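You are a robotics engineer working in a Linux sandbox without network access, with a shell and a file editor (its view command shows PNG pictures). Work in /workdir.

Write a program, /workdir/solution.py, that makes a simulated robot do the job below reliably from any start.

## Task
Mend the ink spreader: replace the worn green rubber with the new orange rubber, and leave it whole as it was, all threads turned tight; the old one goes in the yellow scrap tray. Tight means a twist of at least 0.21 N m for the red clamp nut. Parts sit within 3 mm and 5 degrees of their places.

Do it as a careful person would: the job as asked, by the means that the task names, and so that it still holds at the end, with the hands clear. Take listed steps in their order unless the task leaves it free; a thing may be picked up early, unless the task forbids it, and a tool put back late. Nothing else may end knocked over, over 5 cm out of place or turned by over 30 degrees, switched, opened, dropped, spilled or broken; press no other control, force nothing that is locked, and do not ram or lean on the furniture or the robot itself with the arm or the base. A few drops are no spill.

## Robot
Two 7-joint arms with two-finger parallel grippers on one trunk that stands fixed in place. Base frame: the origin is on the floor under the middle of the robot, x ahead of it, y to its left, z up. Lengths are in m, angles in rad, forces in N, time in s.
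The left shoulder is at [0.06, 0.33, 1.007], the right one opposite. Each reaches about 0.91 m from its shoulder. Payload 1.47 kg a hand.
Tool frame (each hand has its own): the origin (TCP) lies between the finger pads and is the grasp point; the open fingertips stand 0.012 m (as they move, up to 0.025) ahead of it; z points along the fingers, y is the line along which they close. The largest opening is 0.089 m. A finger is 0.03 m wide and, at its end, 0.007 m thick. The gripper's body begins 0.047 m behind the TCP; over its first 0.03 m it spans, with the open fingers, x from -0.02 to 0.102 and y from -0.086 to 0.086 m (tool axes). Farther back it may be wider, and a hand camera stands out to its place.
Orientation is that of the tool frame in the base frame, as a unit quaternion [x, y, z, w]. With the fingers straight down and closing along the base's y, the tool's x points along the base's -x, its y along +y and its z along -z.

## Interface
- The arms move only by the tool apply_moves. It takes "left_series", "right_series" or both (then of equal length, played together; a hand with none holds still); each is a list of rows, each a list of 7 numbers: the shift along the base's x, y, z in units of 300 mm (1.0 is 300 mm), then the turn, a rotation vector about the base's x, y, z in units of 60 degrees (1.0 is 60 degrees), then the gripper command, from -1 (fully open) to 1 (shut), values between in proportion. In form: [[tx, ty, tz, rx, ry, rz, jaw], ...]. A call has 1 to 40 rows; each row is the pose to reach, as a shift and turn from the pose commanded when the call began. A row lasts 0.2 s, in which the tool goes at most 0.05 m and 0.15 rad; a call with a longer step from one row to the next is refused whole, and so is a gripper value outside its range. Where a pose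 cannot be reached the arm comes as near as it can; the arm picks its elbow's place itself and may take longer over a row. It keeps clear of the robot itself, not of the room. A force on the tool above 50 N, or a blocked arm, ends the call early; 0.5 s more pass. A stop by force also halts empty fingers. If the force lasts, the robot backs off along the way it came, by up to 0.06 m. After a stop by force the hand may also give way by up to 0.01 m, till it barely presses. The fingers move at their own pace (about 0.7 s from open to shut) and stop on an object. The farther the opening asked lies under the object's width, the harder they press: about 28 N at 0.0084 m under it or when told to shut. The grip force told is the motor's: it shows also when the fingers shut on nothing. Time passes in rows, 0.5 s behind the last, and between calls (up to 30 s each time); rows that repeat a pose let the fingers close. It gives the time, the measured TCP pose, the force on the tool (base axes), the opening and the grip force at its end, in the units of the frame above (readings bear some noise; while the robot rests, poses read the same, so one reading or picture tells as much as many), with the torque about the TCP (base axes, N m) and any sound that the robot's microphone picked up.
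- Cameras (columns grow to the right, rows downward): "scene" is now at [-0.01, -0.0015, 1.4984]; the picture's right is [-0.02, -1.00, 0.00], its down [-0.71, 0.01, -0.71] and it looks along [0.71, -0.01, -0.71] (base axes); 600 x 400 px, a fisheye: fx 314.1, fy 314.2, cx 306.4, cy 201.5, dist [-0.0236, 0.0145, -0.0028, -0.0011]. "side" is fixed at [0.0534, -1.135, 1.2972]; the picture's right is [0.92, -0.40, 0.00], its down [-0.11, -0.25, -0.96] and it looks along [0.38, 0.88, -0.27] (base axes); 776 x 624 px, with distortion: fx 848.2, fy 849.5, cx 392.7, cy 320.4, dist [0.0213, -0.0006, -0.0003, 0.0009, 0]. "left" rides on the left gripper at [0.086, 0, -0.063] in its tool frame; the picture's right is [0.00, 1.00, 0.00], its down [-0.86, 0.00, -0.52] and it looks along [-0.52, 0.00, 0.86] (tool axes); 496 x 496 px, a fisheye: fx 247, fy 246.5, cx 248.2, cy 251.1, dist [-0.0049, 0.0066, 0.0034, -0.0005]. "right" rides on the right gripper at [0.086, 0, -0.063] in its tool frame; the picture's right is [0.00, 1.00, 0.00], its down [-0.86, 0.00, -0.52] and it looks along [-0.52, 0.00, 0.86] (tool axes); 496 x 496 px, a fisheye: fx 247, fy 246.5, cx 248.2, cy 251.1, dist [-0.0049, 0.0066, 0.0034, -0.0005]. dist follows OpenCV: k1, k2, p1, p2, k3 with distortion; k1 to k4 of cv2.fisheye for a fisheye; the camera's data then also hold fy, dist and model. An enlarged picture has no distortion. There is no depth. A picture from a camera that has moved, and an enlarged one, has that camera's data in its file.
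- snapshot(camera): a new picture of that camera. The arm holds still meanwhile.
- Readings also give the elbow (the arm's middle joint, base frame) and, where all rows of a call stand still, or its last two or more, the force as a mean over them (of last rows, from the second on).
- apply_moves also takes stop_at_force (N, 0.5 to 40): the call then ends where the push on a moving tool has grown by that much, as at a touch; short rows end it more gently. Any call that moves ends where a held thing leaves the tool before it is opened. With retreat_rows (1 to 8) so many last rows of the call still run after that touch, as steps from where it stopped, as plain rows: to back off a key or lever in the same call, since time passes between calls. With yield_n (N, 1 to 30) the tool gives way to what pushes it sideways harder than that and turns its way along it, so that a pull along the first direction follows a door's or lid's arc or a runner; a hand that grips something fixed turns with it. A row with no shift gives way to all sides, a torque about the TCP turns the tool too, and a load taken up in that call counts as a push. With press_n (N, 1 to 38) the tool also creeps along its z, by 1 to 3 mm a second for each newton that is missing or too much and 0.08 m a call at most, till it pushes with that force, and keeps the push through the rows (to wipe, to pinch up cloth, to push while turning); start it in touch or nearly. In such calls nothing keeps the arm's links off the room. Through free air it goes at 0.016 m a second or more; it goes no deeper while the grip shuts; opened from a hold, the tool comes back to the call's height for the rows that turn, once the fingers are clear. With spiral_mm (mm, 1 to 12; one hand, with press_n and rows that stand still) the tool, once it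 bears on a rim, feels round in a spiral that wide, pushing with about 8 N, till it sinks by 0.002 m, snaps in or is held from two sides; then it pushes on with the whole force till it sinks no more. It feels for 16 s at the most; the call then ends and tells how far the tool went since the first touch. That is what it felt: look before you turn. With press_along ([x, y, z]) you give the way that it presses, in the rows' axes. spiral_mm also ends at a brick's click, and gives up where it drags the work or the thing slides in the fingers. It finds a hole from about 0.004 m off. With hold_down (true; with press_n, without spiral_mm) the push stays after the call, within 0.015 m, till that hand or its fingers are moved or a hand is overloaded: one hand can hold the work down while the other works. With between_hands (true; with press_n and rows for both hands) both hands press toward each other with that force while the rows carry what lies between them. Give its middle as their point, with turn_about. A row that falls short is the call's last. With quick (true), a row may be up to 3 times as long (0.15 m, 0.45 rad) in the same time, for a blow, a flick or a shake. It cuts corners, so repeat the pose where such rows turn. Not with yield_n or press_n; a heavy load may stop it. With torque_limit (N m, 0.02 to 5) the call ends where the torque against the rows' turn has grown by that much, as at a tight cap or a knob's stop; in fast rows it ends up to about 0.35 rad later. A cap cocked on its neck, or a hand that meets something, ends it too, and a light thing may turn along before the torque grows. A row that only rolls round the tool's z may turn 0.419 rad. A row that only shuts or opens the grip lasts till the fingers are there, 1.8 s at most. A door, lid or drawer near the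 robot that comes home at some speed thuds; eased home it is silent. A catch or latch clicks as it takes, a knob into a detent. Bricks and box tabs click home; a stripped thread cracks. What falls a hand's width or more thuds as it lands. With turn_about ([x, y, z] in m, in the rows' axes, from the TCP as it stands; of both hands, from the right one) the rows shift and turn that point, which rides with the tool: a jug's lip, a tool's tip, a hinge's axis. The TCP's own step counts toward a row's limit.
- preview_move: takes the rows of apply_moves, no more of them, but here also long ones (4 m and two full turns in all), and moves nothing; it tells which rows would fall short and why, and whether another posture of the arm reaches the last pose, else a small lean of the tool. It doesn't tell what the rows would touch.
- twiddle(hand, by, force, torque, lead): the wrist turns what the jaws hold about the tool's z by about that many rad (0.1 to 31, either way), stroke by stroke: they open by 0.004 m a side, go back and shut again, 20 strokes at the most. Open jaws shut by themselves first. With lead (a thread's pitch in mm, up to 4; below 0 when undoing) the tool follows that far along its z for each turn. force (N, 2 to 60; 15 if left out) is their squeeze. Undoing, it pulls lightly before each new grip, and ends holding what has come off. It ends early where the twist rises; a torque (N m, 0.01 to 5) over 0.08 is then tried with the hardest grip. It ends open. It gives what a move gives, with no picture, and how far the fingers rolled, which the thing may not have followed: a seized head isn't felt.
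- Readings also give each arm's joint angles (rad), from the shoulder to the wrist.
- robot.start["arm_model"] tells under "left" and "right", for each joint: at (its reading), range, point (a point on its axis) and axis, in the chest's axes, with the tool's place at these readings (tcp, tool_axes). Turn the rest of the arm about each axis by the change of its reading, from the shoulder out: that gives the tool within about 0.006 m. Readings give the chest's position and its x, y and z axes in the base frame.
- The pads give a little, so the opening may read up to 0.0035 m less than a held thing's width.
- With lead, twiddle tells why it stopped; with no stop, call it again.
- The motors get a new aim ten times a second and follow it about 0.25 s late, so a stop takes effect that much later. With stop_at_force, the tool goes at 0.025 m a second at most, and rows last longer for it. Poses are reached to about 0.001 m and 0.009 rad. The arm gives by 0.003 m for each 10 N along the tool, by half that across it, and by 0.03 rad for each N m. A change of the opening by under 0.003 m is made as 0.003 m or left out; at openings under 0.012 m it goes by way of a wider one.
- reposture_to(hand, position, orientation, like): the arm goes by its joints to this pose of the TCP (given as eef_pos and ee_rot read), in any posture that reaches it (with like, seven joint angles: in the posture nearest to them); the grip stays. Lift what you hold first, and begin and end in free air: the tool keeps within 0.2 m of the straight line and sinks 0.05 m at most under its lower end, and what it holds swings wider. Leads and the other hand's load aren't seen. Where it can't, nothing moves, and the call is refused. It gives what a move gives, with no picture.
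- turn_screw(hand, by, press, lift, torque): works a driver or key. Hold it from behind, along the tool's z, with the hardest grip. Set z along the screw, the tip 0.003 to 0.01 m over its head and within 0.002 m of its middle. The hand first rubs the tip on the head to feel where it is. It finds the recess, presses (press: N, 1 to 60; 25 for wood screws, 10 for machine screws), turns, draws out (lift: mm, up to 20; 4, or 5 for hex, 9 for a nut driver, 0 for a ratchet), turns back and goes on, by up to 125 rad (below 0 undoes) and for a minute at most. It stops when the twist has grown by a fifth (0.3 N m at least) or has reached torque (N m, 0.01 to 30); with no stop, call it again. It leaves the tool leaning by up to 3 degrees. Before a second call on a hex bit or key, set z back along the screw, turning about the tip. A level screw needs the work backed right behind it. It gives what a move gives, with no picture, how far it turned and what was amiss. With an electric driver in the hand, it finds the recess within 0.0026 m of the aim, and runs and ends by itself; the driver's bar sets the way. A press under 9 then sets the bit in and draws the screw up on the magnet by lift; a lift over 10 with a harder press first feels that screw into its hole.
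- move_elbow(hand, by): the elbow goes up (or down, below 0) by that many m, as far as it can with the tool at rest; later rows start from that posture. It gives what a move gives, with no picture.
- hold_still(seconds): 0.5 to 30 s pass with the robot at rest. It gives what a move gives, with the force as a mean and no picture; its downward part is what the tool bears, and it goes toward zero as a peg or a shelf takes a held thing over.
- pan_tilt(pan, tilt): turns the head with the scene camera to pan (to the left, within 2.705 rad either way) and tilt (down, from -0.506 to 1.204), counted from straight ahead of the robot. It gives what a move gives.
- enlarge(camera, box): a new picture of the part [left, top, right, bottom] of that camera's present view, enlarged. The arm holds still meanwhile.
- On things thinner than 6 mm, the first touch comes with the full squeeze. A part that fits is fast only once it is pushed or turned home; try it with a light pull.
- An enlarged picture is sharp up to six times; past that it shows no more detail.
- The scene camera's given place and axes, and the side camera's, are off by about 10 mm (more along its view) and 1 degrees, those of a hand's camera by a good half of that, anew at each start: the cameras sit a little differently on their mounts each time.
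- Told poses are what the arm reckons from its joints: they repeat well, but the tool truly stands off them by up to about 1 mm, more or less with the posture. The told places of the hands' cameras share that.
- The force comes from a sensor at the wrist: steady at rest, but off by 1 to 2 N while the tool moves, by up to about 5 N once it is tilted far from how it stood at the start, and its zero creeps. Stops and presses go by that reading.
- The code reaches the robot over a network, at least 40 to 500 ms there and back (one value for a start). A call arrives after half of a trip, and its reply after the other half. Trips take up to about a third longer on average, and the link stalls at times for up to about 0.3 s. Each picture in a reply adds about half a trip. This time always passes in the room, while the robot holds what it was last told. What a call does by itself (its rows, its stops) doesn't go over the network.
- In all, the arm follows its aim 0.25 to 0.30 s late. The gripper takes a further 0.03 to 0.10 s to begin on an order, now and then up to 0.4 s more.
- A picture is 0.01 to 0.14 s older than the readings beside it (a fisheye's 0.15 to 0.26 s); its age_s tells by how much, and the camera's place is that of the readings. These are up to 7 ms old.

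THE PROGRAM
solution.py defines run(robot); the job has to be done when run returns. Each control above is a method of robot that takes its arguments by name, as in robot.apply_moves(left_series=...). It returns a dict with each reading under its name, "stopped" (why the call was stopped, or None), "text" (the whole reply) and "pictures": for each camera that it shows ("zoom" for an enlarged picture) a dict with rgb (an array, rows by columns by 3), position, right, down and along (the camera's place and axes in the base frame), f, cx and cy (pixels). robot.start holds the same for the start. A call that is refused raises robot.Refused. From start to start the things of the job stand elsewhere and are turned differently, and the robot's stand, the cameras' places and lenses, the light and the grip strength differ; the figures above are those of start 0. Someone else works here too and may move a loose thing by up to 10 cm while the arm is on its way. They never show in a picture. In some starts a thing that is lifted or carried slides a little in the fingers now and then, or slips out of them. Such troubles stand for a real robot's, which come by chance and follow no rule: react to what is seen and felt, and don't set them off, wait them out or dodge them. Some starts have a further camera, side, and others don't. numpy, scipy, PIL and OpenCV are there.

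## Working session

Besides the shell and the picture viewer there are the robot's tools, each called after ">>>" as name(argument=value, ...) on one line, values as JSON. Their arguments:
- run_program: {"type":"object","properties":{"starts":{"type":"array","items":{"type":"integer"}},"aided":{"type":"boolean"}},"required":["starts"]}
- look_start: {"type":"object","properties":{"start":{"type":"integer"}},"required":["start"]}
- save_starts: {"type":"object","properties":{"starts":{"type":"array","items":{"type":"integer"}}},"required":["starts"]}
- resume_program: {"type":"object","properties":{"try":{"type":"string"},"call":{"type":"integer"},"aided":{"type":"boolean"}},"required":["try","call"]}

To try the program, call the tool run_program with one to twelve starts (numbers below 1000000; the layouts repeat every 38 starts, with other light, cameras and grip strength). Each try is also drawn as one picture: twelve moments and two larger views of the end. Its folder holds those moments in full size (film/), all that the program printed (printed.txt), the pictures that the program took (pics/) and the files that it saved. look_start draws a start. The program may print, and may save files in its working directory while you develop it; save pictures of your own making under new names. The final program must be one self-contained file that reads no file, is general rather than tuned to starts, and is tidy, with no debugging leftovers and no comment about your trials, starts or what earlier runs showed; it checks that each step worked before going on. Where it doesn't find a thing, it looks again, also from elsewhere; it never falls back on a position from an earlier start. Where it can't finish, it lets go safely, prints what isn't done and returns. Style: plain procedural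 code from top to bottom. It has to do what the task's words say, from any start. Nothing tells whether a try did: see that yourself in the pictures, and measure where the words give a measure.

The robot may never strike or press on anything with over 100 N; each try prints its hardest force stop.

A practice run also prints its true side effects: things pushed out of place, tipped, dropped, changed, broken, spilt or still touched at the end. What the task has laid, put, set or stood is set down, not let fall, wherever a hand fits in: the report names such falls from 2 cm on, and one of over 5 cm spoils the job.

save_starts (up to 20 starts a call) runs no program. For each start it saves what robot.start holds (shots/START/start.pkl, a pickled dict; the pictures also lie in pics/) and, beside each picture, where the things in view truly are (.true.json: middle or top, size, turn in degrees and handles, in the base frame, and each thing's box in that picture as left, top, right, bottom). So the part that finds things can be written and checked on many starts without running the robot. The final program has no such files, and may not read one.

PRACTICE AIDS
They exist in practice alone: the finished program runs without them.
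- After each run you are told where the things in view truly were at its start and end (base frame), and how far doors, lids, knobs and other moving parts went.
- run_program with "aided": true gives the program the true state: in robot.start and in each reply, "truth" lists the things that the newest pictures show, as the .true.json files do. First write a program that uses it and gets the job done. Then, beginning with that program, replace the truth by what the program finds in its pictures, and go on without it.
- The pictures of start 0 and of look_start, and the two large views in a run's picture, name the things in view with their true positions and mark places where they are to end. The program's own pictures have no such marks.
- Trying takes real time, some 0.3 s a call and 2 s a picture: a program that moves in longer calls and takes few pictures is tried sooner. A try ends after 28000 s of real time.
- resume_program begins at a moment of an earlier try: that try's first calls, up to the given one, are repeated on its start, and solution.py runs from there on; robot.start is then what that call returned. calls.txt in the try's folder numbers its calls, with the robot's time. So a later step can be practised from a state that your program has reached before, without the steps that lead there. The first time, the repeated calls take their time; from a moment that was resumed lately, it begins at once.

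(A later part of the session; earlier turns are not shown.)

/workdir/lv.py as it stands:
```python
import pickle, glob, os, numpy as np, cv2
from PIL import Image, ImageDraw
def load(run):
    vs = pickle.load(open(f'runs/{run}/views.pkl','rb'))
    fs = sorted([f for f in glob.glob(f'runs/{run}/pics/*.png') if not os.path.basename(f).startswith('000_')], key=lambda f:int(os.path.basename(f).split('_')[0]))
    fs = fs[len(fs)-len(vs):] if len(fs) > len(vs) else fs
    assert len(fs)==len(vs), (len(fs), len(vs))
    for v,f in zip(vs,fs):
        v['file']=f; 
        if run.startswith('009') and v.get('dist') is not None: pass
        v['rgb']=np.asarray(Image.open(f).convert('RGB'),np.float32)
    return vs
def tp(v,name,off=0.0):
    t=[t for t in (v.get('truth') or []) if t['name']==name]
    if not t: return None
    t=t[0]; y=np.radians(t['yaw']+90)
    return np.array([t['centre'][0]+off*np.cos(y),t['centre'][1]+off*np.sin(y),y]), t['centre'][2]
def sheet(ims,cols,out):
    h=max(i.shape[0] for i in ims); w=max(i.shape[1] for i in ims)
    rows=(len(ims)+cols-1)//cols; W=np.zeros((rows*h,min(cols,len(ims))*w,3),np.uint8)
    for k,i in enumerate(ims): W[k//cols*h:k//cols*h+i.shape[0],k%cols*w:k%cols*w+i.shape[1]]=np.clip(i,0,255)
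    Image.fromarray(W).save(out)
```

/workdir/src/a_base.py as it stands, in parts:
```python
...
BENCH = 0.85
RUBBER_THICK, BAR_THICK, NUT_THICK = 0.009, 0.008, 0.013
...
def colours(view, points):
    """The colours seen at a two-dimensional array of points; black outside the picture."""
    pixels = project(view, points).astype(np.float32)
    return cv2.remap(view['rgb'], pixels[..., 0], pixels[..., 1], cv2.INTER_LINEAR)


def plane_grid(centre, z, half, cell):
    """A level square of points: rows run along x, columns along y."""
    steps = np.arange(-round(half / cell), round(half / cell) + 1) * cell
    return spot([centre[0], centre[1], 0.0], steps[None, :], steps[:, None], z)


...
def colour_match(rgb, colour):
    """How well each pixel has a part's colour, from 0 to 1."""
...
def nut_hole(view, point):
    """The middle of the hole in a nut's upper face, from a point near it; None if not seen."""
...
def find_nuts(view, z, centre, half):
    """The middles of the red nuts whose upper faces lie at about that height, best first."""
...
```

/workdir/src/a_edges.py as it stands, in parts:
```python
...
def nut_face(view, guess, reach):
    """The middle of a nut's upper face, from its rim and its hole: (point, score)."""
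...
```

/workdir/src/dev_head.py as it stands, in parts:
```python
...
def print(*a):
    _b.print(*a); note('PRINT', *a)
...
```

```bash
cd /workdir; python3 - <<'E'
import pickle,glob,numpy as np
for f in sorted(glob.glob('shots/*/start.pkl'), key=lambda f:int(f.split('/')[1])):
    s=pickle.load(open(f,'rb'))
    print(f.split('/')[1], s['left_joint angles'], s['right_joint angles'])
print(s['arm_model'])
E
head -30 runs/014_start54/log.txt | cut -c1-260
```

```text
0 [1.337, -0.487, -0.56, 1.887, -0.251, 1.674, -2.337] [1.176, -0.574, -0.454, 1.934, -0.241, 1.73, -2.391]
1 [1.464, -0.763, -0.77, 2.033, -0.504, 1.691, -2.354] [1.21, -0.504, -0.48, 1.932, -0.227, 1.66, -2.381]
2 [1.286, -0.705, -0.483, 1.909, -0.319, 1.862, -2.33] [0.714, -0.204, -0.051, 1.735, -0.01, 1.611, -2.477]
3 [1.175, -0.586, -0.459, 1.984, -0.25, 1.689, -2.388] [0.826, -0.262, -0.157, 1.937, -0.04, 1.463, -2.463]
4 [0.827, -0.262, -0.18, 1.698, -0.047, 1.7, -2.492] [1.197, -0.63, -0.45, 1.892, -0.269, 1.82, -2.386]
5 [0.808, -0.199, -0.14, 1.648, -0.028, 1.691, -2.473] [1.189, -0.614, -0.449, 1.894, -0.262, 1.805, -2.391]
6 [1.1, -0.471, -0.417, 2.03, -0.183, 1.548, -2.414] [1.223, -0.517, -0.475, 1.813, -0.234, 1.792, -2.391]
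7 [0.881, -0.312, -0.222, 1.936, -0.068, 1.511, -2.466] [1.129, -0.682, -0.412, 1.936, -0.267, 1.836, -2.412]
8 [0.639, -0.201, 0.024, 1.792, 0.005, 1.55, -2.478] [1.11, -0.707, -0.417, 2.033, -0.271, 1.765, -2.403]
9 [1.094, -0.389, -0.396, 1.836, -0.148, 1.665, -2.431] [0.993, -0.483, -0.347, 2.061, -0.159, 1.539, -2.454]
10 [1.504, -0.62, -0.812, 1.939, -0.44, 1.651, -2.384] [1.018, -0.466, -0.365, 2.094, -0.162, 1.489, -2.438]
11 [0.913, -0.351, -0.26, 1.883, -0.089, 1.599, -2.475] [1.534, -0.705, -0.86, 1.861, -0.525, 1.759, -2.442]
12 [0.932, -0.274, -0.271, 1.639, -0.073, 1.765, -2.485] [1.203, -0.571, -0.478, 1.995, -0.251, 1.662, -2.374]
13 [0.881, -0.517, -0.279, 2.098, -0.136, 1.545, -2.503] [0.944, -0.351, -0.283, 1.974, -0.096, 1.504, -2.457]
14 [0.864, -0.229, -0.197, 1.669, -0.045, 1.696, -2.475] [1.148, -0.775, -0.417, 2.002, -0.295, 1.855, -2.382]
15 [1.223, -0.443, -0.499, 2.004, -0.208, 1.534, -2.368] [1.201, -0.574, -0.478, 2.005, -0.251, 1.655, -2.37]
16 [1.215, -0.429, -0.487, 1.937, -0.195, 1.588, -2.379] [1.201, -0.574, -0.478, 2.011, -0.255, 1.649, -2.372]
17 [1.011, -0.335, -0.335, 1.728, -0.11, 1.73, -2.466] [0.813, -0.241, -0.157, 1.693, -0.038, 1.686, -2.487]
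18 [0.909, -0.284, -0.25, 1.703, -0.07, 1.714, -2.484] [1.0, -0.353, -0.332, 1.712, -0.115, 1.763, -2.475]
19 [1.304, -0.607, -0.552, 2.075, -0.304, 1.599, -2.316] [0.621, -0.166, 0.017, 1.548, 0.003, 1.759, -2.503]
20 [1.337, -0.696, -0.681, 1.932, -0.424, 1.766, -2.449] [0.744, -0.211, -0.093, 1.651, -0.019, 1.7, -2.491]
21 [0.757, -0.305, -0.126, 1.869, -0.038, 1.574, -2.505] [1.314, -0.733, -0.707, 2.086, -0.45, 1.648, -2.431]
22 [0.864, -0.251, -0.197, 1.738, -0.049, 1.649, -2.473] [1.272, -0.801, -0.689, 2.147, -0.476, 1.656, -2.433]
23 [1.283, -0.642, -0.494, 1.892, -0.298, 1.822, -2.344] [0.88, -0.264, -0.209, 1.785, -0.052, 1.616, -2.468]
24 [1.166, -0.677, -0.452, 2.026, -0.279, 1.731, -2.381] [0.857, -0.283, -0.194, 1.859, -0.054, 1.562, -2.471]
25 [1.279, -0.703, -0.504, 2.018, -0.323, 1.752, -2.321] [0.709, -0.213, -0.033, 1.895, -0.007, 1.459, -2.466]
26 [0.932, -0.257, -0.267, 1.628, -0.068, 1.759, -2.482] [1.223, -0.508, -0.478, 1.824, -0.23, 1.772, -2.389]
27 [1.285, -0.541, -0.506, 1.803, -0.26, 1.813, -2.365] [0.974, -0.346, -0.302, 1.897, -0.101, 1.576, -2.454]
28 [0.862, -0.45, -0.251, 2.059, -0.108, 1.52, -2.501] [1.045, -0.328, -0.36, 1.695, -0.115, 1.754, -2.461]
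29 [1.494, -0.564, -0.792, 1.817, -0.394, 1.73, -2.423] [1.018, -0.349, -0.337, 1.899, -0.113, 1.574, -2.442]
30 [1.229, -0.457, -0.51, 2.051, -0.218, 1.499, -2.361] [1.005, -0.496, -0.363, 2.112, -0.171, 1.499, -2.447]
31 [1.173, -0.387, -0.45, 1.742, -0.168, 1.749, -2.419] [1.002, -0.367, -0.333, 1.759, -0.119, 1.73, -2.47]
32 [0.887, -0.325, -0.229, 1.93, -0.072, 1.527, -2.468] [1.126, -0.675, -0.424, 2.011, -0.265, 1.756, -2.403]
33 [1.283, -0.707, -0.496, 1.976, -0.323, 1.796, -2.325] [0.719, -0.216, -0.056, 1.778, -0.012, 1.58, -2.477]
34 [1.091, -0.288, -0.386, 1.679, -0.108, 1.73, -2.44] [0.995, -0.501, -0.356, 2.096, -0.168, 1.52, -2.452]
35 [0.721, -0.34, -0.12, 1.812, -0.04, 1.669, -2.539] [1.567, -0.749, -0.906, 1.943, -0.571, 1.696, -2.409]
36 [0.86, -0.23, -0.204, 1.607, -0.047, 1.758, -2.491] [1.011, -0.473, -0.363, 2.089, -0.159, 1.499, -2.443]
37 [1.084, -0.415, -0.393, 1.805, -0.157, 1.723, -2.443] [0.983, -0.478, -0.339, 2.026, -0.154, 1.571, -2.461]
380 [0.925, -0.255, -0.264, 1.63, -0.066, 1.758, -2.482] [1.215, -0.494, -0.482, 1.897, -0.223, 1.686, -2.382]
3801 [1.18, -0.646, -0.452, 1.967, -0.271, 1.763, -2.384] [0.935, -0.302, -0.26, 1.908, -0.075, 1.527, -2.454]
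77777 [1.108, -0.653, -0.436, 2.121, -0.26, 1.625, -2.402] [1.014, -0.408, -0.346, 1.986, -0.136, 1.543, -2.443]
500002 [0.958, -0.318, -0.29, 1.794, -0.091, 1.655, -2.461] [1.031, -0.407, -0.361, 2.04, -0.141, 1.485, -2.433]
999003 [1.154, -0.457, -0.447, 1.988, -0.199, 1.574, -2.391] [1.332, -0.691, -0.726, 2.075, -0.438, 1.614, -2.429]
{'left': {'at': [1.15436, -0.45745, -0.44715, 1.98845, -0.19914, 1.57359, -2.39162], 'range': [[-3.05433, 3.05433], [-2.02458, 2.05949], [-3.05433, 3.05433], [-0.05236, 3.15905], [-3.05433, 3.05433], [-1.65806, 3.10669], [-3.05433, 3.05433]], 'point': [[0.06, 0.33, 0.0], [0.06, 0.33, 0.0], [0.0077, 0.4483, 0.2629], [0.0456, 0.4187, 0.2838], [0.3067, 0.1965, 0.3599], [0.3067, 0.1965, 0.3599], [0.3627, 0.1455, 0.2627]], 'axis': [[0.0, 0.0, -1.0], [0.9145, 0.4045, 0.0], [0.1786, -0.4039, -0.8972], [0.6678, 0.7195, -0.1909], [-0.733, 0.6803, -0.0001], [0.6803, 0.7329, 0.007], [-0.0028, -0.007, 1.0]], 'slides': [False, False, False, False, False, False, False], 'tcp': [0.3631, 0.1466, 0.1129], 'tool_axes': [[-1.0, -0.0018, -0.0028], [-0.0018, 1.0, 0.007], [0.0028, 0.007, -1.0]]}, 'right': {'at': [1.33204, -0.69202, -0.72623, 2.07485, -0.43808, 1.6153, -2.4302], 'range': [[-3.05433, 3.05433], [-2.02458, 2.05949], [-3.05433, 3.05433], [-0.05236, 3.15905], [-3.05433, 3.05433], [-1.65806, 3.10669], [-3.05433, 3.05433]], 'point': [[0.06, -0.33, 0.0], [0.06, -0.33, 0.0], [0.0158, -0.5116, 0.2256], [0.0568, -0.4905, 0.2507], [0.3351, -0.2943, 0.3365], [0.3351, -0.2943, 0.3365], [0.3928, -0.2446, 0.2396]], 'axis': [[0.0, 0.0, 1.0], [-0.9716, 0.2364, 0.0], [-0.1509, -0.62, 0.77], [-0.6056, 0.6736, 0.4237], [0.757, 0.6518, 0.0458], [-0.6525, 0.7578, -0.0001], [0.0011, 0.0008, -1.0]], 'slides': [False, False, False, False, False, False, False], 'tcp':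 [0.393, -0.2445, 0.0898], 'tool_axes': [[-1.0, 0.0006, -0.0011], [0.0006, 1.0, 0.0008], [0.0011, 0.0008, -1.0]]}}
1 apply travel<stand_by<find_spreader l t=2.9 p=[0.4089, 0.4708, 1.0743] yaw=89.9 pit=-0.0 F=[-0.3, -0.2, 0.2] T=[0.02, -0.05, 0.0] w=0.0887 g=0.0 q7=3.056
2 apply travel<stand_by<find_spreader l t=4.5 p=[0.409, 0.4717, 1.0733] yaw=89.9 pit=-0.0 F=[0.1, 0.0, -0.1] T=[-0.01, 0.0, 0.0] w=0.0887 g=0.0 q7=3.058 !! left hand out of reach, approached as far as the arm can: row 1 (row 1: the arm would meet the robot's b
## PRINT Trouble: the left hand cannot get to its place.
3 apply travel<stand_by<find_spreader l t=5.3 p=[0.409, 0.4717, 1.0734] yaw=89.9 pit=-0.0 F=[0.2, 0.1, -0.1] T=[-0.02, 0.02, 0.0] w=0.0887 g=0.0 q7=3.058 !! left hand out of reach, approached as far as the arm can: row 1 (row 1: the arm would meet the robot's 
## PRINT Trouble: the left hand cannot get to its place.
4 apply travel<stand_by<find_spreader l t=6.1 p=[0.409, 0.4717, 1.0734] yaw=89.9 pit=-0.0 F=[0.3, 0.1, -0.1] T=[-0.02, 0.04, 0.0] w=0.0887 g=0.1 q7=3.058 !! left hand out of reach, approached as far as the arm can: row 1 (row 1: the arm would meet the robot's 
## PRINT Trouble: the left hand cannot get to its place.
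5 apply travel<stand_by<find_spreader l t=6.9 p=[0.409, 0.4717, 1.0734] yaw=89.9 pit=-0.0 F=[0.2, 0.0, 0.0] T=[-0.01, 0.03, 0.01] w=0.0887 g=0.0 q7=3.058 !! left hand out of reach, approached as far as the arm can: row 1 (row 1: the arm would meet the robot's 
## PRINT Trouble: the left hand cannot get to its place.
6 apply travel<stand_by<find_spreader l t=7.7 p=[0.409, 0.4717, 1.0734] yaw=89.9 pit=-0.0 F=[0.2, 0.1, 0.0] T=[-0.03, 0.02, 0.0] w=0.0887 g=0.0 q7=3.058 !! left hand out of reach, approached as far as the arm can: row 1 (row 1: the arm would meet the robot's b
## PRINT Trouble: the left hand cannot get to its place.
## PRINT Nothing is done: the spreader was not found.
## real 5.2392
```

```bash
cd /workdir; ls runs/014_start54 runs/014_start62; grep -n '##' runs/014_start62/log.txt | tail -60 | cut -c1-200
```

```text
runs/014_start54:
calls.txt
film
film.png
log.txt
pics
printed.txt
solution.py
views.pkl

runs/014_start62:
calls.txt
film
film.png
log.txt
pics
printed.txt
solution.py
state00.pkl
state01.pkl
state02.pkl
state03.pkl
state04.pkl
state05.pkl
state06.pkl
state07.pkl
state08.pkl
state09.pkl
state10.pkl
state11.pkl
state12.pkl
state13.pkl
views.pkl
257:## tray [ 0.612  -0.188   0.0436] 0.6893
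260:## tray [ 0.632  -0.188   0.0436] 0.7424
263:## see the worn rubber 0.7453 [ 0.5721  0.0967 -0.1107  0.8668  0.0001] [0.8889 0.9722 1.     1.     0.7083 0.7083]
270:## grip [ 1.5981 -0.0073 -2.5117  1.3616 -9.4625] [0.5278 0.6806    nan 0.6944    nan 0.75  ]
277:## grip [ 0.4726  0.0391 -1.3737  0.0083 -5.3933] [0.5    0.7083    nan 1.        nan 1.    ]
282:## grip [ 0.4959 -0.2131  1.0965 -0.1395 -6.7474] [0.5417 0.7222    nan 0.9722    nan 1.    ]
285:## touch -0.0002
292:## see the worn rubber 0.8160 [ 0.6407 -0.1871  0.0451  0.8627  0.0011] [0.6528 1.     1.     1.     1.     1.    ]
295:## tray [ 0.63   -0.184   0.0436] 0.5426
296:## in tray [0.0257 0.1136 0.    ] [ 0.6407 -0.1871  0.0451  0.8627  0.0011]
297:## STEP put the new rubber on 232 426.6000
303:## holder [ 0.5711  0.0982 -0.1047] 0.8681 [ 0.5717  0.0979 -0.1178] [1.     0.9722 1.     1.     0.375  0.5   ]
306:## see the new rubber 0.8898 [ 0.6514  0.3719 -0.0532  0.8746  0.0001] [1. 1. 1. 1. 1. 1.]
313:## grip [ 0.9103 -0.4918  3.1412 -0.1708 -2.4986] [0.7222 0.6389 0.9722    nan 1.        nan]
320:## grip [ 0.7983 -0.3764  2.8299 -0.2877 -3.6974] [0.7222 0.6944 0.9722    nan 0.9167    nan]
326:## stud [-0.1  0.6  0. ] 0.6520
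331:## stud [0.1 0.4 0. ] 0.6468
332:## studs apart 0.1442
336:## grip [ 0.8444  0.1101 -1.2221 -0.0384 -5.1584] [0.7222 0.6806 0.8611    nan 1.        nan]
342:## push -0.1000 0.0141
345:## push -0.3000 0.0100
348:## push -0.1000 0.0245
351:## touch -0.0003
358:## see the new rubber 0.8394 [ 0.5724  0.0984 -0.1136  0.867  -0.0007] [1.     0.9722 1.     1.     0.625  0.5417]
359:## laid [ 0.6617  0.012   2.64    0.0135 -0.7168]
360:## STEP put the clamp bar on 274 486.6000
363:## holder [ 0.5717  0.0969 -0.1047] 0.8835 [ 0.5723  0.0984 -0.1133] [1.     0.9722 1.     1.     0.6667 0.5   ]
366:## see the clamp bar 0.8950 [ 0.6318  0.092  -0.114   0.8795  0.0001] [1.     1.     1.     1.     0.9583 1.    ]
372:## grip [ 0.7168 -0.3043  1.7166  0.0211  1.1282] [0.7222 0.7083 1.        nan 1.        nan]
379:## grip [ 0.2253 -0.1248  1.0819  0.3062 -4.7436] [0.6667 0.6806 1.        nan 0.9583    nan]
385:## stud [-0.8  0.4  0. ] 0.7999
390:## stud [-0.9  0.1  0. ] 0.7832
391:## studs apart 0.1443
395:## grip [-0.0625  0.0793  0.3763  0.0384 -5.2002] [0.7222 0.6528 0.8889    nan 0.7917    nan]
400:## push 0.1000 0.0173
403:## push 0.4000 0.0173
406:## push -0.1000 0.0000
408:## touch -0.0005
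414:## see the clamp bar 0.8363 [ 0.5715  0.0984 -0.1129  0.8748 -0.0074] [1.     0.8056 0.9722 1.     0.875  0.625 ]
415:## laid [ 0.051  -0.2547  0.8665 -0.1645 -7.3554]
416:## STEP put the left nut on 311 532.7000
419:## holder [ 0.57    0.0971 -0.1047] 0.8847 [ 0.5714  0.0984 -0.1133] [1.     0.75   0.9722 1.     0.6667 0.5   ]
424:## nut [ 0.282  -0.6038 -0.2861]
434:## stud [0.2 0.  0. ] 0.5980
435:## nut in hand [  0.2    1.3  -15.02] 0.7800
440:## nut on -0.0007 [-0.1  0.2  0.1]
451:## pull 3.8000
471:## STEP put the right nut on 358 624.9000
478:## holder [ 0.5729  0.0969 -0.1047] 0.8127 [ 0.5713  0.0953 -0.1221] [0.4167 0.1667 0.9444 0.9722 0.375  0.7917]
504:## PRINT Trouble: the right nut cannot be measured.
507:## holder [ 0.5728  0.0968 -0.1047] 0.8142 [ 0.5713  0.0958 -0.1167] [0.8472 0.2083 1.     1.     0.125  0.7917]
533:## PRINT Trouble: the right nut cannot be measured.
536:## holder [ 0.5728  0.0973 -0.1047] 0.8102 [ 0.5713  0.0947 -0.1171] [0.625  0.0694 1.     0.0278 0.25   0.5   ]
562:## PRINT Trouble: the right nut cannot be measured.
565:## holder [ 0.5728  0.0973 -0.1047] 0.8101 [ 0.5714  0.0962 -0.1086] [0.5    0.1111 1.     0.25   0.2083 0.5   ]
591:## PRINT Trouble: the right nut cannot be measured.
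594:## holder [ 0.5728  0.0973 -0.1047] 0.8113 [ 0.5722  0.0945 -0.1129] [0.1944 0.3889 1.     0.7778 0.2083 0.4583]
620:## PRINT Trouble: the right nut cannot be measured.
621:## PRINT Not done: put the right nut on; tighten the nuts; slide the spreader back; see that the spreader is whole.
623:## real 1011.1202
```

```bash
cd /workdir; cat runs/014_start54/calls.txt | head -5; sed -n 1,3p runs/014_start54/log.txt; for r in 38 62 72; do sed -n 1,4p runs/014_start$r/log.txt | cut -c1-220; done; sed -n 471,506p runs/014_start62/log.txt | cut -c1-210
```

```text
1 2.9 s apply_moves
2 4.5 s apply_moves
3 5.3 s apply_moves
4 6.1 s apply_moves
5 6.9 s apply_moves
1 apply travel<stand_by<find_spreader l t=2.9 p=[0.4089, 0.4708, 1.0743] yaw=89.9 pit=-0.0 F=[-0.3, -0.2, 0.2] T=[0.02, -0.05, 0.0] w=0.0887 g=0.0 q7=3.056
2 apply travel<stand_by<find_spreader l t=4.5 p=[0.409, 0.4717, 1.0733] yaw=89.9 pit=-0.0 F=[0.1, 0.0, -0.1] T=[-0.01, 0.0, 0.0] w=0.0887 g=0.0 q7=3.058 !! left hand out of reach, approached as far as the arm can: row 1 (row 1: the arm would meet the robot's body; s
## PRINT Trouble: the left hand cannot get to its place.
1 apply travel<stand_by<find_spreader l t=1.9 p=[0.4072, 0.2404, 1.0739] yaw=90.2 pit=0.2 F=[0.6, -0.6, -0.1] T=[0.08, 0.09, 0.01] w=0.0888 g=0.0 q7=-1.223
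2 apply travel<stand_by<find_spreader l t=4.2 p=[0.4401, 0.3699, 1.0298] yaw=179.8 pit=-0.2 F=[0.7, -0.4, -0.1] T=[0.07, 0.09, 0.0] w=0.0888 g=0.0 q7=-0.04
3 apply travel<survey<find_spreader r t=6.3 p=[0.5399, -0.1802, 1.0994] yaw=-8.5 pit=-0.1 F=[0.0, 0.1, 0.0] T=[-0.01, 0.0, 0.0] w=0.0888 g=0.2 q7=-2.744
4 snaps look<look<survey pic0
1 apply travel<stand_by<find_spreader l t=1.9 p=[0.3917, 0.2793, 1.1019] yaw=90.2 pit=0.1 F=[0.3, 0.1, 0.2] T=[-0.01, 0.04, 0.0] w=0.0889 g=0.1 q7=-1.168
2 apply travel<stand_by<find_spreader l t=4.3 p=[0.4401, 0.37, 1.0299] yaw=-179.9 pit=0.2 F=[0.1, 0.3, -0.1] T=[-0.03, 0.01, 0.0] w=0.0889 g=0.0 q7=0.049
3 apply travel<survey<find_spreader r t=6.6 p=[0.5395, -0.1804, 1.0996] yaw=-8.6 pit=0.0 F=[0.3, 0.0, -0.1] T=[0.0, 0.04, 0.0] w=0.0889 g=0.0 q7=-2.737
4 snaps look<look<survey pic0
1 apply travel<stand_by<find_spreader l t=1.9 p=[0.3964, 0.271, 1.1086] yaw=90.2 pit=0.3 F=[0.5, 0.0, -0.4] T=[0.01, 0.07, -0.01] w=0.0889 g=0.0 q7=-1.318
2 apply travel<stand_by<find_spreader l t=4.4 p=[0.4398, 0.3701, 1.0303] yaw=179.9 pit=-0.1 F=[0.1, -0.1, -0.2] T=[0.01, 0.01, 0.0] w=0.0889 g=0.2 q7=-0.065
3 apply travel<survey<find_spreader r t=6.6 p=[0.5401, -0.1795, 1.0994] yaw=-8.6 pit=-0.1 F=[0.2, -0.6, -0.2] T=[0.07, 0.03, -0.01] w=0.0889 g=0.0 q7=-2.761
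4 snaps look<look<survey pic0
## STEP put the right nut on 358 624.9000
359 apply travel<stand_by<locate_holder l t=625.9 p=[0.579, 0.1687, 0.945] yaw=3.6 pit=-0.0 F=[-0.3, 0.6, 0.0] T=[-0.06, -0.01, -0.03] w=0.0476 g=0.1 q7=-2.751
360 apply travel<stand_by<locate_holder l t=628.0 p=[0.5095, 0.2693, 0.988] yaw=91.6 pit=-0.0 F=[-0.1, 0.5, -0.3] T=[-0.05, 0.02, -0.02] w=0.0476 g=0.1 q7=-1.407
361 apply travel<stand_by<locate_holder l t=630.5 p=[0.4396, 0.3694, 1.0295] yaw=-180.0 pit=0.0 F=[0.1, 0.4, -0.5] T=[-0.02, 0.05, -0.03] w=0.0476 g=0.0 q7=-0.082
362 apply travel<locate_holder<put_nut_on r t=633.9 p=[0.5663, 0.0586, 0.9741] yaw=-96.0 pit=-0.1 F=[0.1, -0.9, -0.1] T=[0.13, 0.01, 0.0] w=0.0659 g=0.1 q7=-0.874
363 snaps look<look<locate_holder pic69
      truth: holder [0.608, 0.093, 0.868] -97/0; new [0.563, 0.099, 0.862] -97/0; bar [0.571, 0.097, 0.871] -97/0; nut [0.58, 0.169, 0.882] 58/0
## holder [ 0.5729  0.0969 -0.1047] 0.8127 [ 0.5713  0.0953 -0.1221] [0.4167 0.1667 0.9444 0.9722 0.375  0.7917]
364 apply travel<locate_nut<pick_up_nut r t=637.9 p=[0.6161, -0.0543, 0.9244] yaw=-96.6 pit=-0.1 F=[-0.1, -1.3, -0.5] T=[0.19, -0.02, 0.01] w=0.0449 g=0.0 q7=-1.07
365 snaps look<look<locate_nut pic70
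366 apply travel<locate_nut<pick_up_nut r t=639.9 p=[0.6236, 0.0051, 0.9248] yaw=-96.6 pit=-0.1 F=[-0.2, -1.1, -0.2] T=[0.16, -0.03, 0.01] w=0.0449 g=0.0 q7=-0.983
367 snaps look<look<locate_nut pic71
368 apply travel<survey<locate_nut r t=641.6 p=[0.6241, 0.0053, 0.9446] yaw=-96.6 pit=-0.1 F=[-0.2, -1.1, -0.1] T=[0.15, -0.05, 0.0] w=0.0449 g=0.0 q7=-0.979
369 apply travel<survey<locate_nut r t=644.0 p=[0.5397, -0.1797, 1.1003] yaw=-8.1 pit=-0.3 F=[0.4, -1.2, -0.1] T=[0.16, 0.05, 0.01] w=0.0889 g=0.0 q7=-2.7
370 snaps look<look<survey pic72
371 apply travel<locate_nut<pick_up_nut r t=647.0 p=[0.6013, -0.0684, 0.9477] yaw=-96.6 pit=-0.3 F=[-0.3, -1.2, -0.2] T=[0.16, -0.04, 0.01] w=0.0452 g=0.0 q7=-1.065
372 snaps look<look<locate_nut pic73
373 apply travel<locate_nut<pick_up_nut r t=648.8 p=[0.6156, -0.0525, 0.9243] yaw=-96.6 pit=-0.3 F=[0.2, -1.3, -0.3] T=[0.18, 0.03, 0.01] w=0.0452 g=0.0 q7=-1.056
374 snaps look<look<locate_nut pic74
375 apply travel<locate_nut<pick_up_nut r t=650.9 p=[0.6226, 0.0069, 0.9247] yaw=-96.6 pit=-0.3 F=[0.0, -1.2, -0.2] T=[0.17, -0.01, 0.0] w=0.0452 g=0.0 q7=-0.97
376 snaps look<look<locate_nut pic75
377 apply travel<survey<locate_nut r t=652.5 p=[0.6228, 0.0075, 0.9452] yaw=-96.6 pit=-0.2 F=[-0.3, -1.1, -0.2] T=[0.16, -0.05, 0.01] w=0.0452 g=0.0 q7=-0.967
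378 apply travel<survey<locate_nut r t=655.0 p=[0.54, -0.1801, 1.0996] yaw=-8.1 pit=-0.2 F=[0.0, -1.3, -0.2] T=[0.18, 0.0, 0.01] w=0.0889 g=0.1 q7=-2.697
379 snaps look<look<survey pic76
380 apply travel<locate_nut<pick_up_nut r t=657.9 p=[0.6015, -0.0676, 0.948] yaw=-96.6 pit=-0.2 F=[0.0, -1.4, -0.1] T=[0.2, 0.0, 0.0] w=0.0452 g=0.0 q7=-1.052
381 snaps look<look<locate_nut pic77
382 apply travel<locate_nut<pick_up_nut r t=659.8 p=[0.616, -0.0527, 0.9247] yaw=-96.5 pit=-0.2 F=[-0.2, -1.2, -0.4] T=[0.17, -0.02, 0.01] w=0.0452 g=0.0 q7=-1.044
383 snaps look<look<locate_nut pic78
384 apply travel<locate_nut<pick_up_nut r t=661.9 p=[0.6227, 0.007, 0.9246] yaw=-96.5 pit=-0.2 F=[0.0, -1.2, -0.3] T=[0.16, 0.0, 0.01] w=0.0452 g=0.1 q7=-0.958
385 snaps look<look<locate_nut pic79
386 apply travel<survey<locate_nut r t=663.4 p=[0.6233, 0.0064, 0.9437] yaw=-96.6 pit=-0.2 F=[-0.3, -1.0, -0.4] T=[0.13, -0.05, 0.0] w=0.0452 g=0.0 q7=-0.955
387 apply travel<survey<locate_nut r t=665.8 p=[0.5394, -0.1798, 1.0998] yaw=-8.1 pit=-0.2 F=[-0.4, -0.8, -0.5] T=[0.11, -0.07, 0.0] w=0.0885 g=0.0 q7=-2.695
388 snaps look<look<survey pic80
## PRINT Trouble: the right nut cannot be measured.
389 apply travel<locate_holder<put_nut_on r t=668.8 p=[0.5664, 0.0562, 0.9745] yaw=-97.1 pit=-0.1 F=[-0.5, -0.9, -0.6] T=[0.13, -0.07, 0.01] w=0.0655 g=0.0 q7=-0.815
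390 snaps look<look<locate_holder pic81
```

>>> save_starts(starts=[54])

```text
shots/54: start.pkl, pics/000_scene.true.json, pics/000_right.true.json, pics/000_left.true.json, pics/000_side.true.json
```

```bash
cd /workdir; python3 - <<'E'
import pickle,numpy as np
s=pickle.load(open('shots/54/start.pkl','rb'))
for k in s:
    if k not in('pictures','arm_model','text'): print(k,s[k])
from lv import *
vs=load('014_start62')
sheet([vs[i]['rgb'] for i in (69,70,71,72)],2,'viz/a.png')
E
```

```text
stopped None
clock 0.0
left_eef_pos [0.3781, 0.5727, 1.1162]
left_ee_rot [0.001, 1.0, 0.0, -0.001]
left_wrist_force [0.0, 0.0, 0.0]
left_torque [0.0, 0.0, 0.0]
left_width 0.0887
left_grasp_force 0.1
left_joint angles [-0.798, -0.253, 0.122, 1.874, 0.03, 1.52, 2.461]
left_elbow [0.0489, 0.309, 1.3041]
right_eef_pos [0.3864, -0.253, 1.1085]
right_ee_rot [-0.001, 1.0, 0.001, 0.0]
right_wrist_force [0.0, 0.0, 0.0]
right_torque [0.0, 0.0, 0.0]
right_width 0.0887
right_grasp_force 0.0
right_joint angles [1.326, -0.717, -0.707, 2.054, -0.442, 1.662, -2.433]
right_elbow [0.054, -0.496, 1.254]
chest position [-0.0, -0.0001, 1.0068]
chest axes [[1.0, -0.0002, 0.0], [0.0002, 1.0, 0.0], [0.0, 0.0, 1.0]]
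head pan, tilt [-0.281, 1.189]
```

View /workdir/viz/a.png

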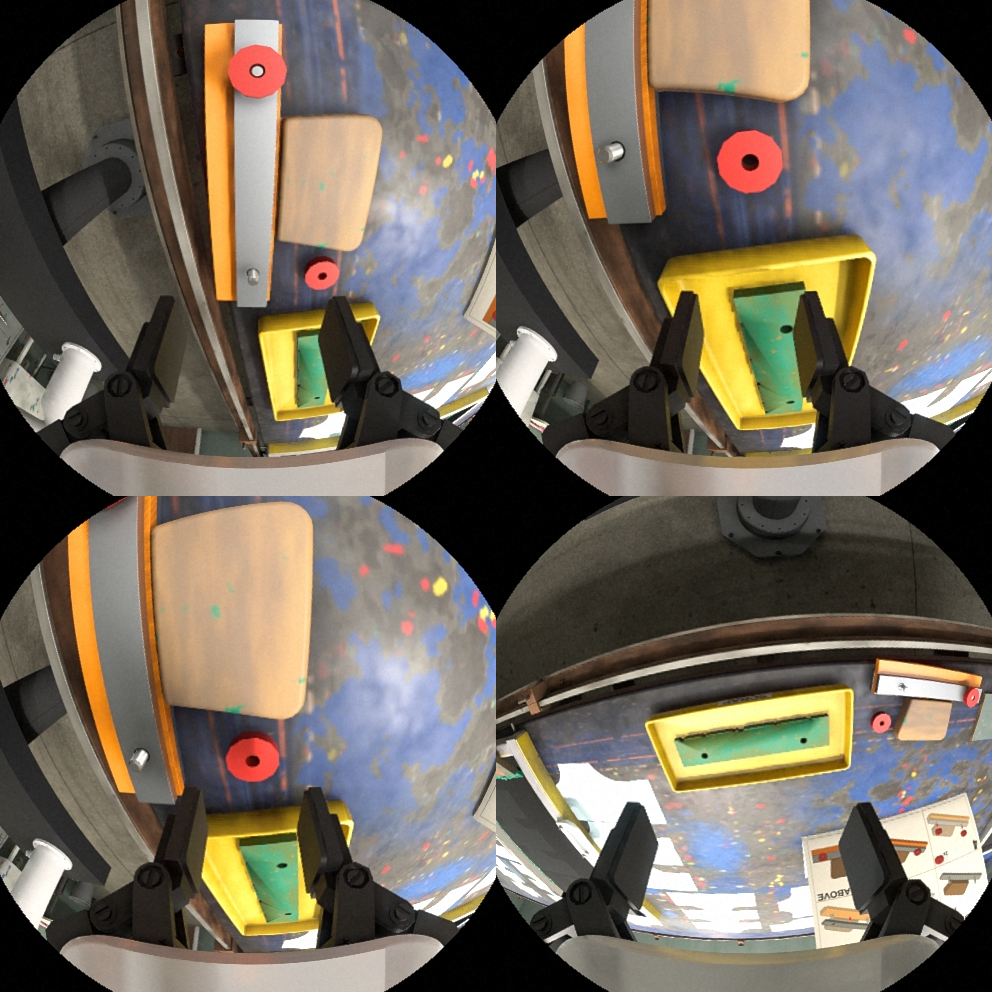

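>>> save_starts(starts=[100,101,102,103,104,105,106,107,108,109,110,111,112,113,114,115,116,117,118,119])

```text
shots/100: start.pkl, pics/000_scene.true.json, pics/000_right.true.json, pics/000_left.true.json, pics/000_side.true.json
shots/101: start.pkl, pics/000_scene.true.json, pics/000_right.true.json, pics/000_left.true.json, pics/000_side.true.json
shots/102: start.pkl, pics/000_scene.true.json, pics/000_right.true.json, pics/000_left.true.json, pics/000_side.true.json
shots/103: start.pkl, pics/000_scene.true.json, pics/000_right.true.json, pics/000_left.true.json, pics/000_side.true.json
shots/104: start.pkl, pics/000_scene.true.json, pics/000_right.true.json, pics/000_left.true.json, pics/000_side.true.json
shots/105: start.pkl, pics/000_scene.true.json, pics/000_right.true.json, pics/000_left.true.json, pics/000_side.true.json
shots/106: start.pkl, pics/000_scene.true.json, pics/000_right.true.json, pics/000_left.true.json, pics/000_side.true.json
shots/107: start.pkl, pics/000_scene.true.json, pics/000_right.true.json, pics/000_left.true.json, pics/000_side.true.json
shots/108: start.pkl, pics/000_scene.true.json, pics/000_right.true.json, pics/000_left.true.json, pics/000_side.true.json
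shots/109: start.pkl, pics/000_scene.true.json, pics/000_right.true.json, pics/000_left.true.json, pics/000_side.true.json
shots/110: start.pkl, pics/000_scene.true.json, pics/000_right.true.json, pics/000_left.true.json, pics/000_side.true.json
shots/111: start.pkl, pics/000_scene.true.json, pics/000_right.true.json, pics/000_left.true.json, pics/000_side.true.json
shots/112: start.pkl, pics/000_scene.true.json, pics/000_right.true.json, pics/000_left.true.json, pics/000_side.true.json
shots/113: start.pkl, pics/000_scene.true.json, pics/000_right.true.json, pics/000_left.true.json, pics/000_side.true.json
shots/114: start.pkl, pics/000_scene.true.json, pics/000_right.true.json, pics/000_left.true.json, pics/000_side.true.json
shots/115: start.pkl, pics/000_scene.true.json, pics/000_right.true.json, pics/000_left.true.json, pics/000_side.true.json
shots/116: start.pkl, pics/000_scene.true.json, pics/000_right.true.json, pics/000_left.true.json, pics/000_side.true.json
shots/117: start.pkl, pics/000_scene.true.json, pics/000_right.true.json, pics/000_left.true.json, pics/000_side.true.json
shots/118: start.pkl, pics/000_scene.true.json, pics/000_right.true.json, pics/000_left.true.json, pics/000_side.true.json
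shots/119: start.pkl, pics/000_scene.true.json, pics/000_right.true.json, pics/000_left.true.json, pics/000_side.true.json
```

>>> save_starts(starts=[120,121,122,123,124,125,126,127,128,129,130,131,132,133,134,135,136,137,92,168])

```text
shots/120: start.pkl, pics/000_scene.true.json, pics/000_right.true.json, pics/000_left.true.json, pics/000_side.true.json
shots/121: start.pkl, pics/000_scene.true.json, pics/000_right.true.json, pics/000_left.true.json, pics/000_side.true.json
shots/122: start.pkl, pics/000_scene.true.json, pics/000_right.true.json, pics/000_left.true.json, pics/000_side.true.json
shots/123: start.pkl, pics/000_scene.true.json, pics/000_right.true.json, pics/000_left.true.json, pics/000_side.true.json
shots/124: start.pkl, pics/000_scene.true.json, pics/000_right.true.json, pics/000_left.true.json, pics/000_side.true.json
shots/125: start.pkl, pics/000_scene.true.json, pics/000_right.true.json, pics/000_left.true.json, pics/000_side.true.json
shots/126: start.pkl, pics/000_scene.true.json, pics/000_right.true.json, pics/000_left.true.json, pics/000_side.true.json
shots/127: start.pkl, pics/000_scene.true.json, pics/000_right.true.json, pics/000_left.true.json, pics/000_side.true.json
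shots/128: start.pkl, pics/000_scene.true.json, pics/000_right.true.json, pics/000_left.true.json, pics/000_side.true.json
shots/129: start.pkl, pics/000_scene.true.json, pics/000_right.true.json, pics/000_left.true.json, pics/000_side.true.json
shots/130: start.pkl, pics/000_scene.true.json, pics/000_right.true.json, pics/000_left.true.json, pics/000_side.true.json
shots/131: start.pkl, pics/000_scene.true.json, pics/000_right.true.json, pics/000_left.true.json, pics/000_side.true.json
shots/132: start.pkl, pics/000_scene.true.json, pics/000_right.true.json, pics/000_left.true.json, pics/000_side.true.json
shots/133: start.pkl, pics/000_scene.true.json, pics/000_right.true.json, pics/000_left.true.json, pics/000_side.true.json
shots/134: start.pkl, pics/000_scene.true.json, pics/000_right.true.json, pics/000_left.true.json, pics/000_side.true.json
shots/135: start.pkl, pics/000_scene.true.json, pics/000_right.true.json, pics/000_left.true.json, pics/000_side.true.json
shots/136: start.pkl, pics/000_scene.true.json, pics/000_right.true.json, pics/000_left.true.json, pics/000_side.true.json
shots/137: start.pkl, pics/000_scene.true.json, pics/000_right.true.json, pics/000_left.true.json, pics/000_side.true.json
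shots/92: start.pkl, pics/000_scene.true.json, pics/000_right.true.json, pics/000_left.true.json, pics/000_side.true.json
shots/168: start.pkl, pics/000_scene.true.json, pics/000_right.true.json, pics/000_left.true.json, pics/000_side.true.json
```

```bash
cd /workdir; cat > S.py <<'E'
# load the sources as a module, with note printing
import numpy as np
QUIET=[False]
def note(*a):
    if not QUIET[0]: print('##',*[np.array2string(x,precision=4,suppress_small=True) if isinstance(x,np.ndarray) else (f'{x:.4f}' if isinstance(x,float) else str(x)) for x in a])
for _f in 'a_base a_edges b_prep c_strips d_nuts e_main'.split():
    exec(compile(open(f'/workdir/src/{_f}.py').read(),f'src/{_f}.py','exec'))
E
python3 - <<'E'
import sys; sys.path.insert(0,'/workdir')
from S import *
from lv import *
vs=load('014_start62')
g=np.array([0.6236,0.0051,BENCH+NUT_THICK])
for i in (70,71,72,74,75):
    v=vs[i]
    print(i,[t['centre'] for t in v['truth'] if 'nut' in t['name']], find_nuts(v,g[2],g,0.13))
    grid = plane_grid(g, g[2], 0.15, 0.001)
    match = colour_match(colours(v, grid), 'red').astype(np.float32)
    radius = np.linalg.norm(plane_grid([0, 0], 0, 0.022, 0.001), axis=-1)
    face, hole, around = (radius > 0.006) & (radius < 0.0145), radius < 0.003, (radius > 0.018) & (radius < 0.022)
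    kernel = face / face.sum() - 0.4 * hole / hole.sum() - 0.5 * around / around.sum()
    score = cv2.filter2D(match, -1, kernel.astype(np.float32), borderType=cv2.BORDER_CONSTANT)
    pk=grid[np.unravel_index(score.argmax(), score.shape)]
    print('  ',score.max(),pk,nut_hole(v,pk),nut_face(v,pk,0.004), nut_face(v,g,0.008))
E
```

```text
70 [[0.58, 0.169, 0.882], [0.624, 0.007, 0.856]] [array([0.62343633, 0.0066367 , 0.8629999 ])]
   0.53803766 [0.6246 0.0071 0.863 ] [0.62343633 0.0066367  0.8629999 ] (array([0.6233, 0.0065, 0.863 ]), 0.9177672863006592) (array([0.6233, 0.0065, 0.863 ]), 0.9177672863006592)
71 [[0.58, 0.169, 0.882], [0.624, 0.007, 0.856]] []
   0.45061883 [0.6256 0.0081 0.863 ] [0.62355896 0.00652476 0.86300004] (array([0.6235, 0.0062, 0.863 ]), 0.877103328704834) (array([0.6235, 0.0062, 0.863 ]), 0.877103328704834)
72 [[0.58, 0.169, 0.882], [0.624, 0.007, 0.856]] []
   0.42491984 [0.6196 0.0021 0.863 ] [0.62286809 0.00630783 0.863     ] (array([0.622 , 0.0053, 0.863 ]), 0.5015508532524109) (array([0.6229, 0.0065, 0.863 ]), 0.7367937564849854)
74 [[0.58, 0.169, 0.882], [0.624, 0.007, 0.856]] [array([0.62370697, 0.00685298, 0.86299994])]
   0.54256135 [0.6256 0.0071 0.863 ] [0.62370697 0.00685298 0.86299994] (array([0.6236, 0.0066, 0.863 ]), 0.8976242542266846) (array([0.6236, 0.0066, 0.863 ]), 0.8976242542266846)
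75 [[0.58, 0.169, 0.882], [0.624, 0.007, 0.856]] []
   0.44715884 [0.6256 0.0081 0.863 ] [0.62351606 0.00641301 0.86299995] (array([0.6236, 0.0061, 0.863 ]), 0.8883477449417114) (array([0.6236, 0.0061, 0.863 ]), 0.8883477449417114)
```

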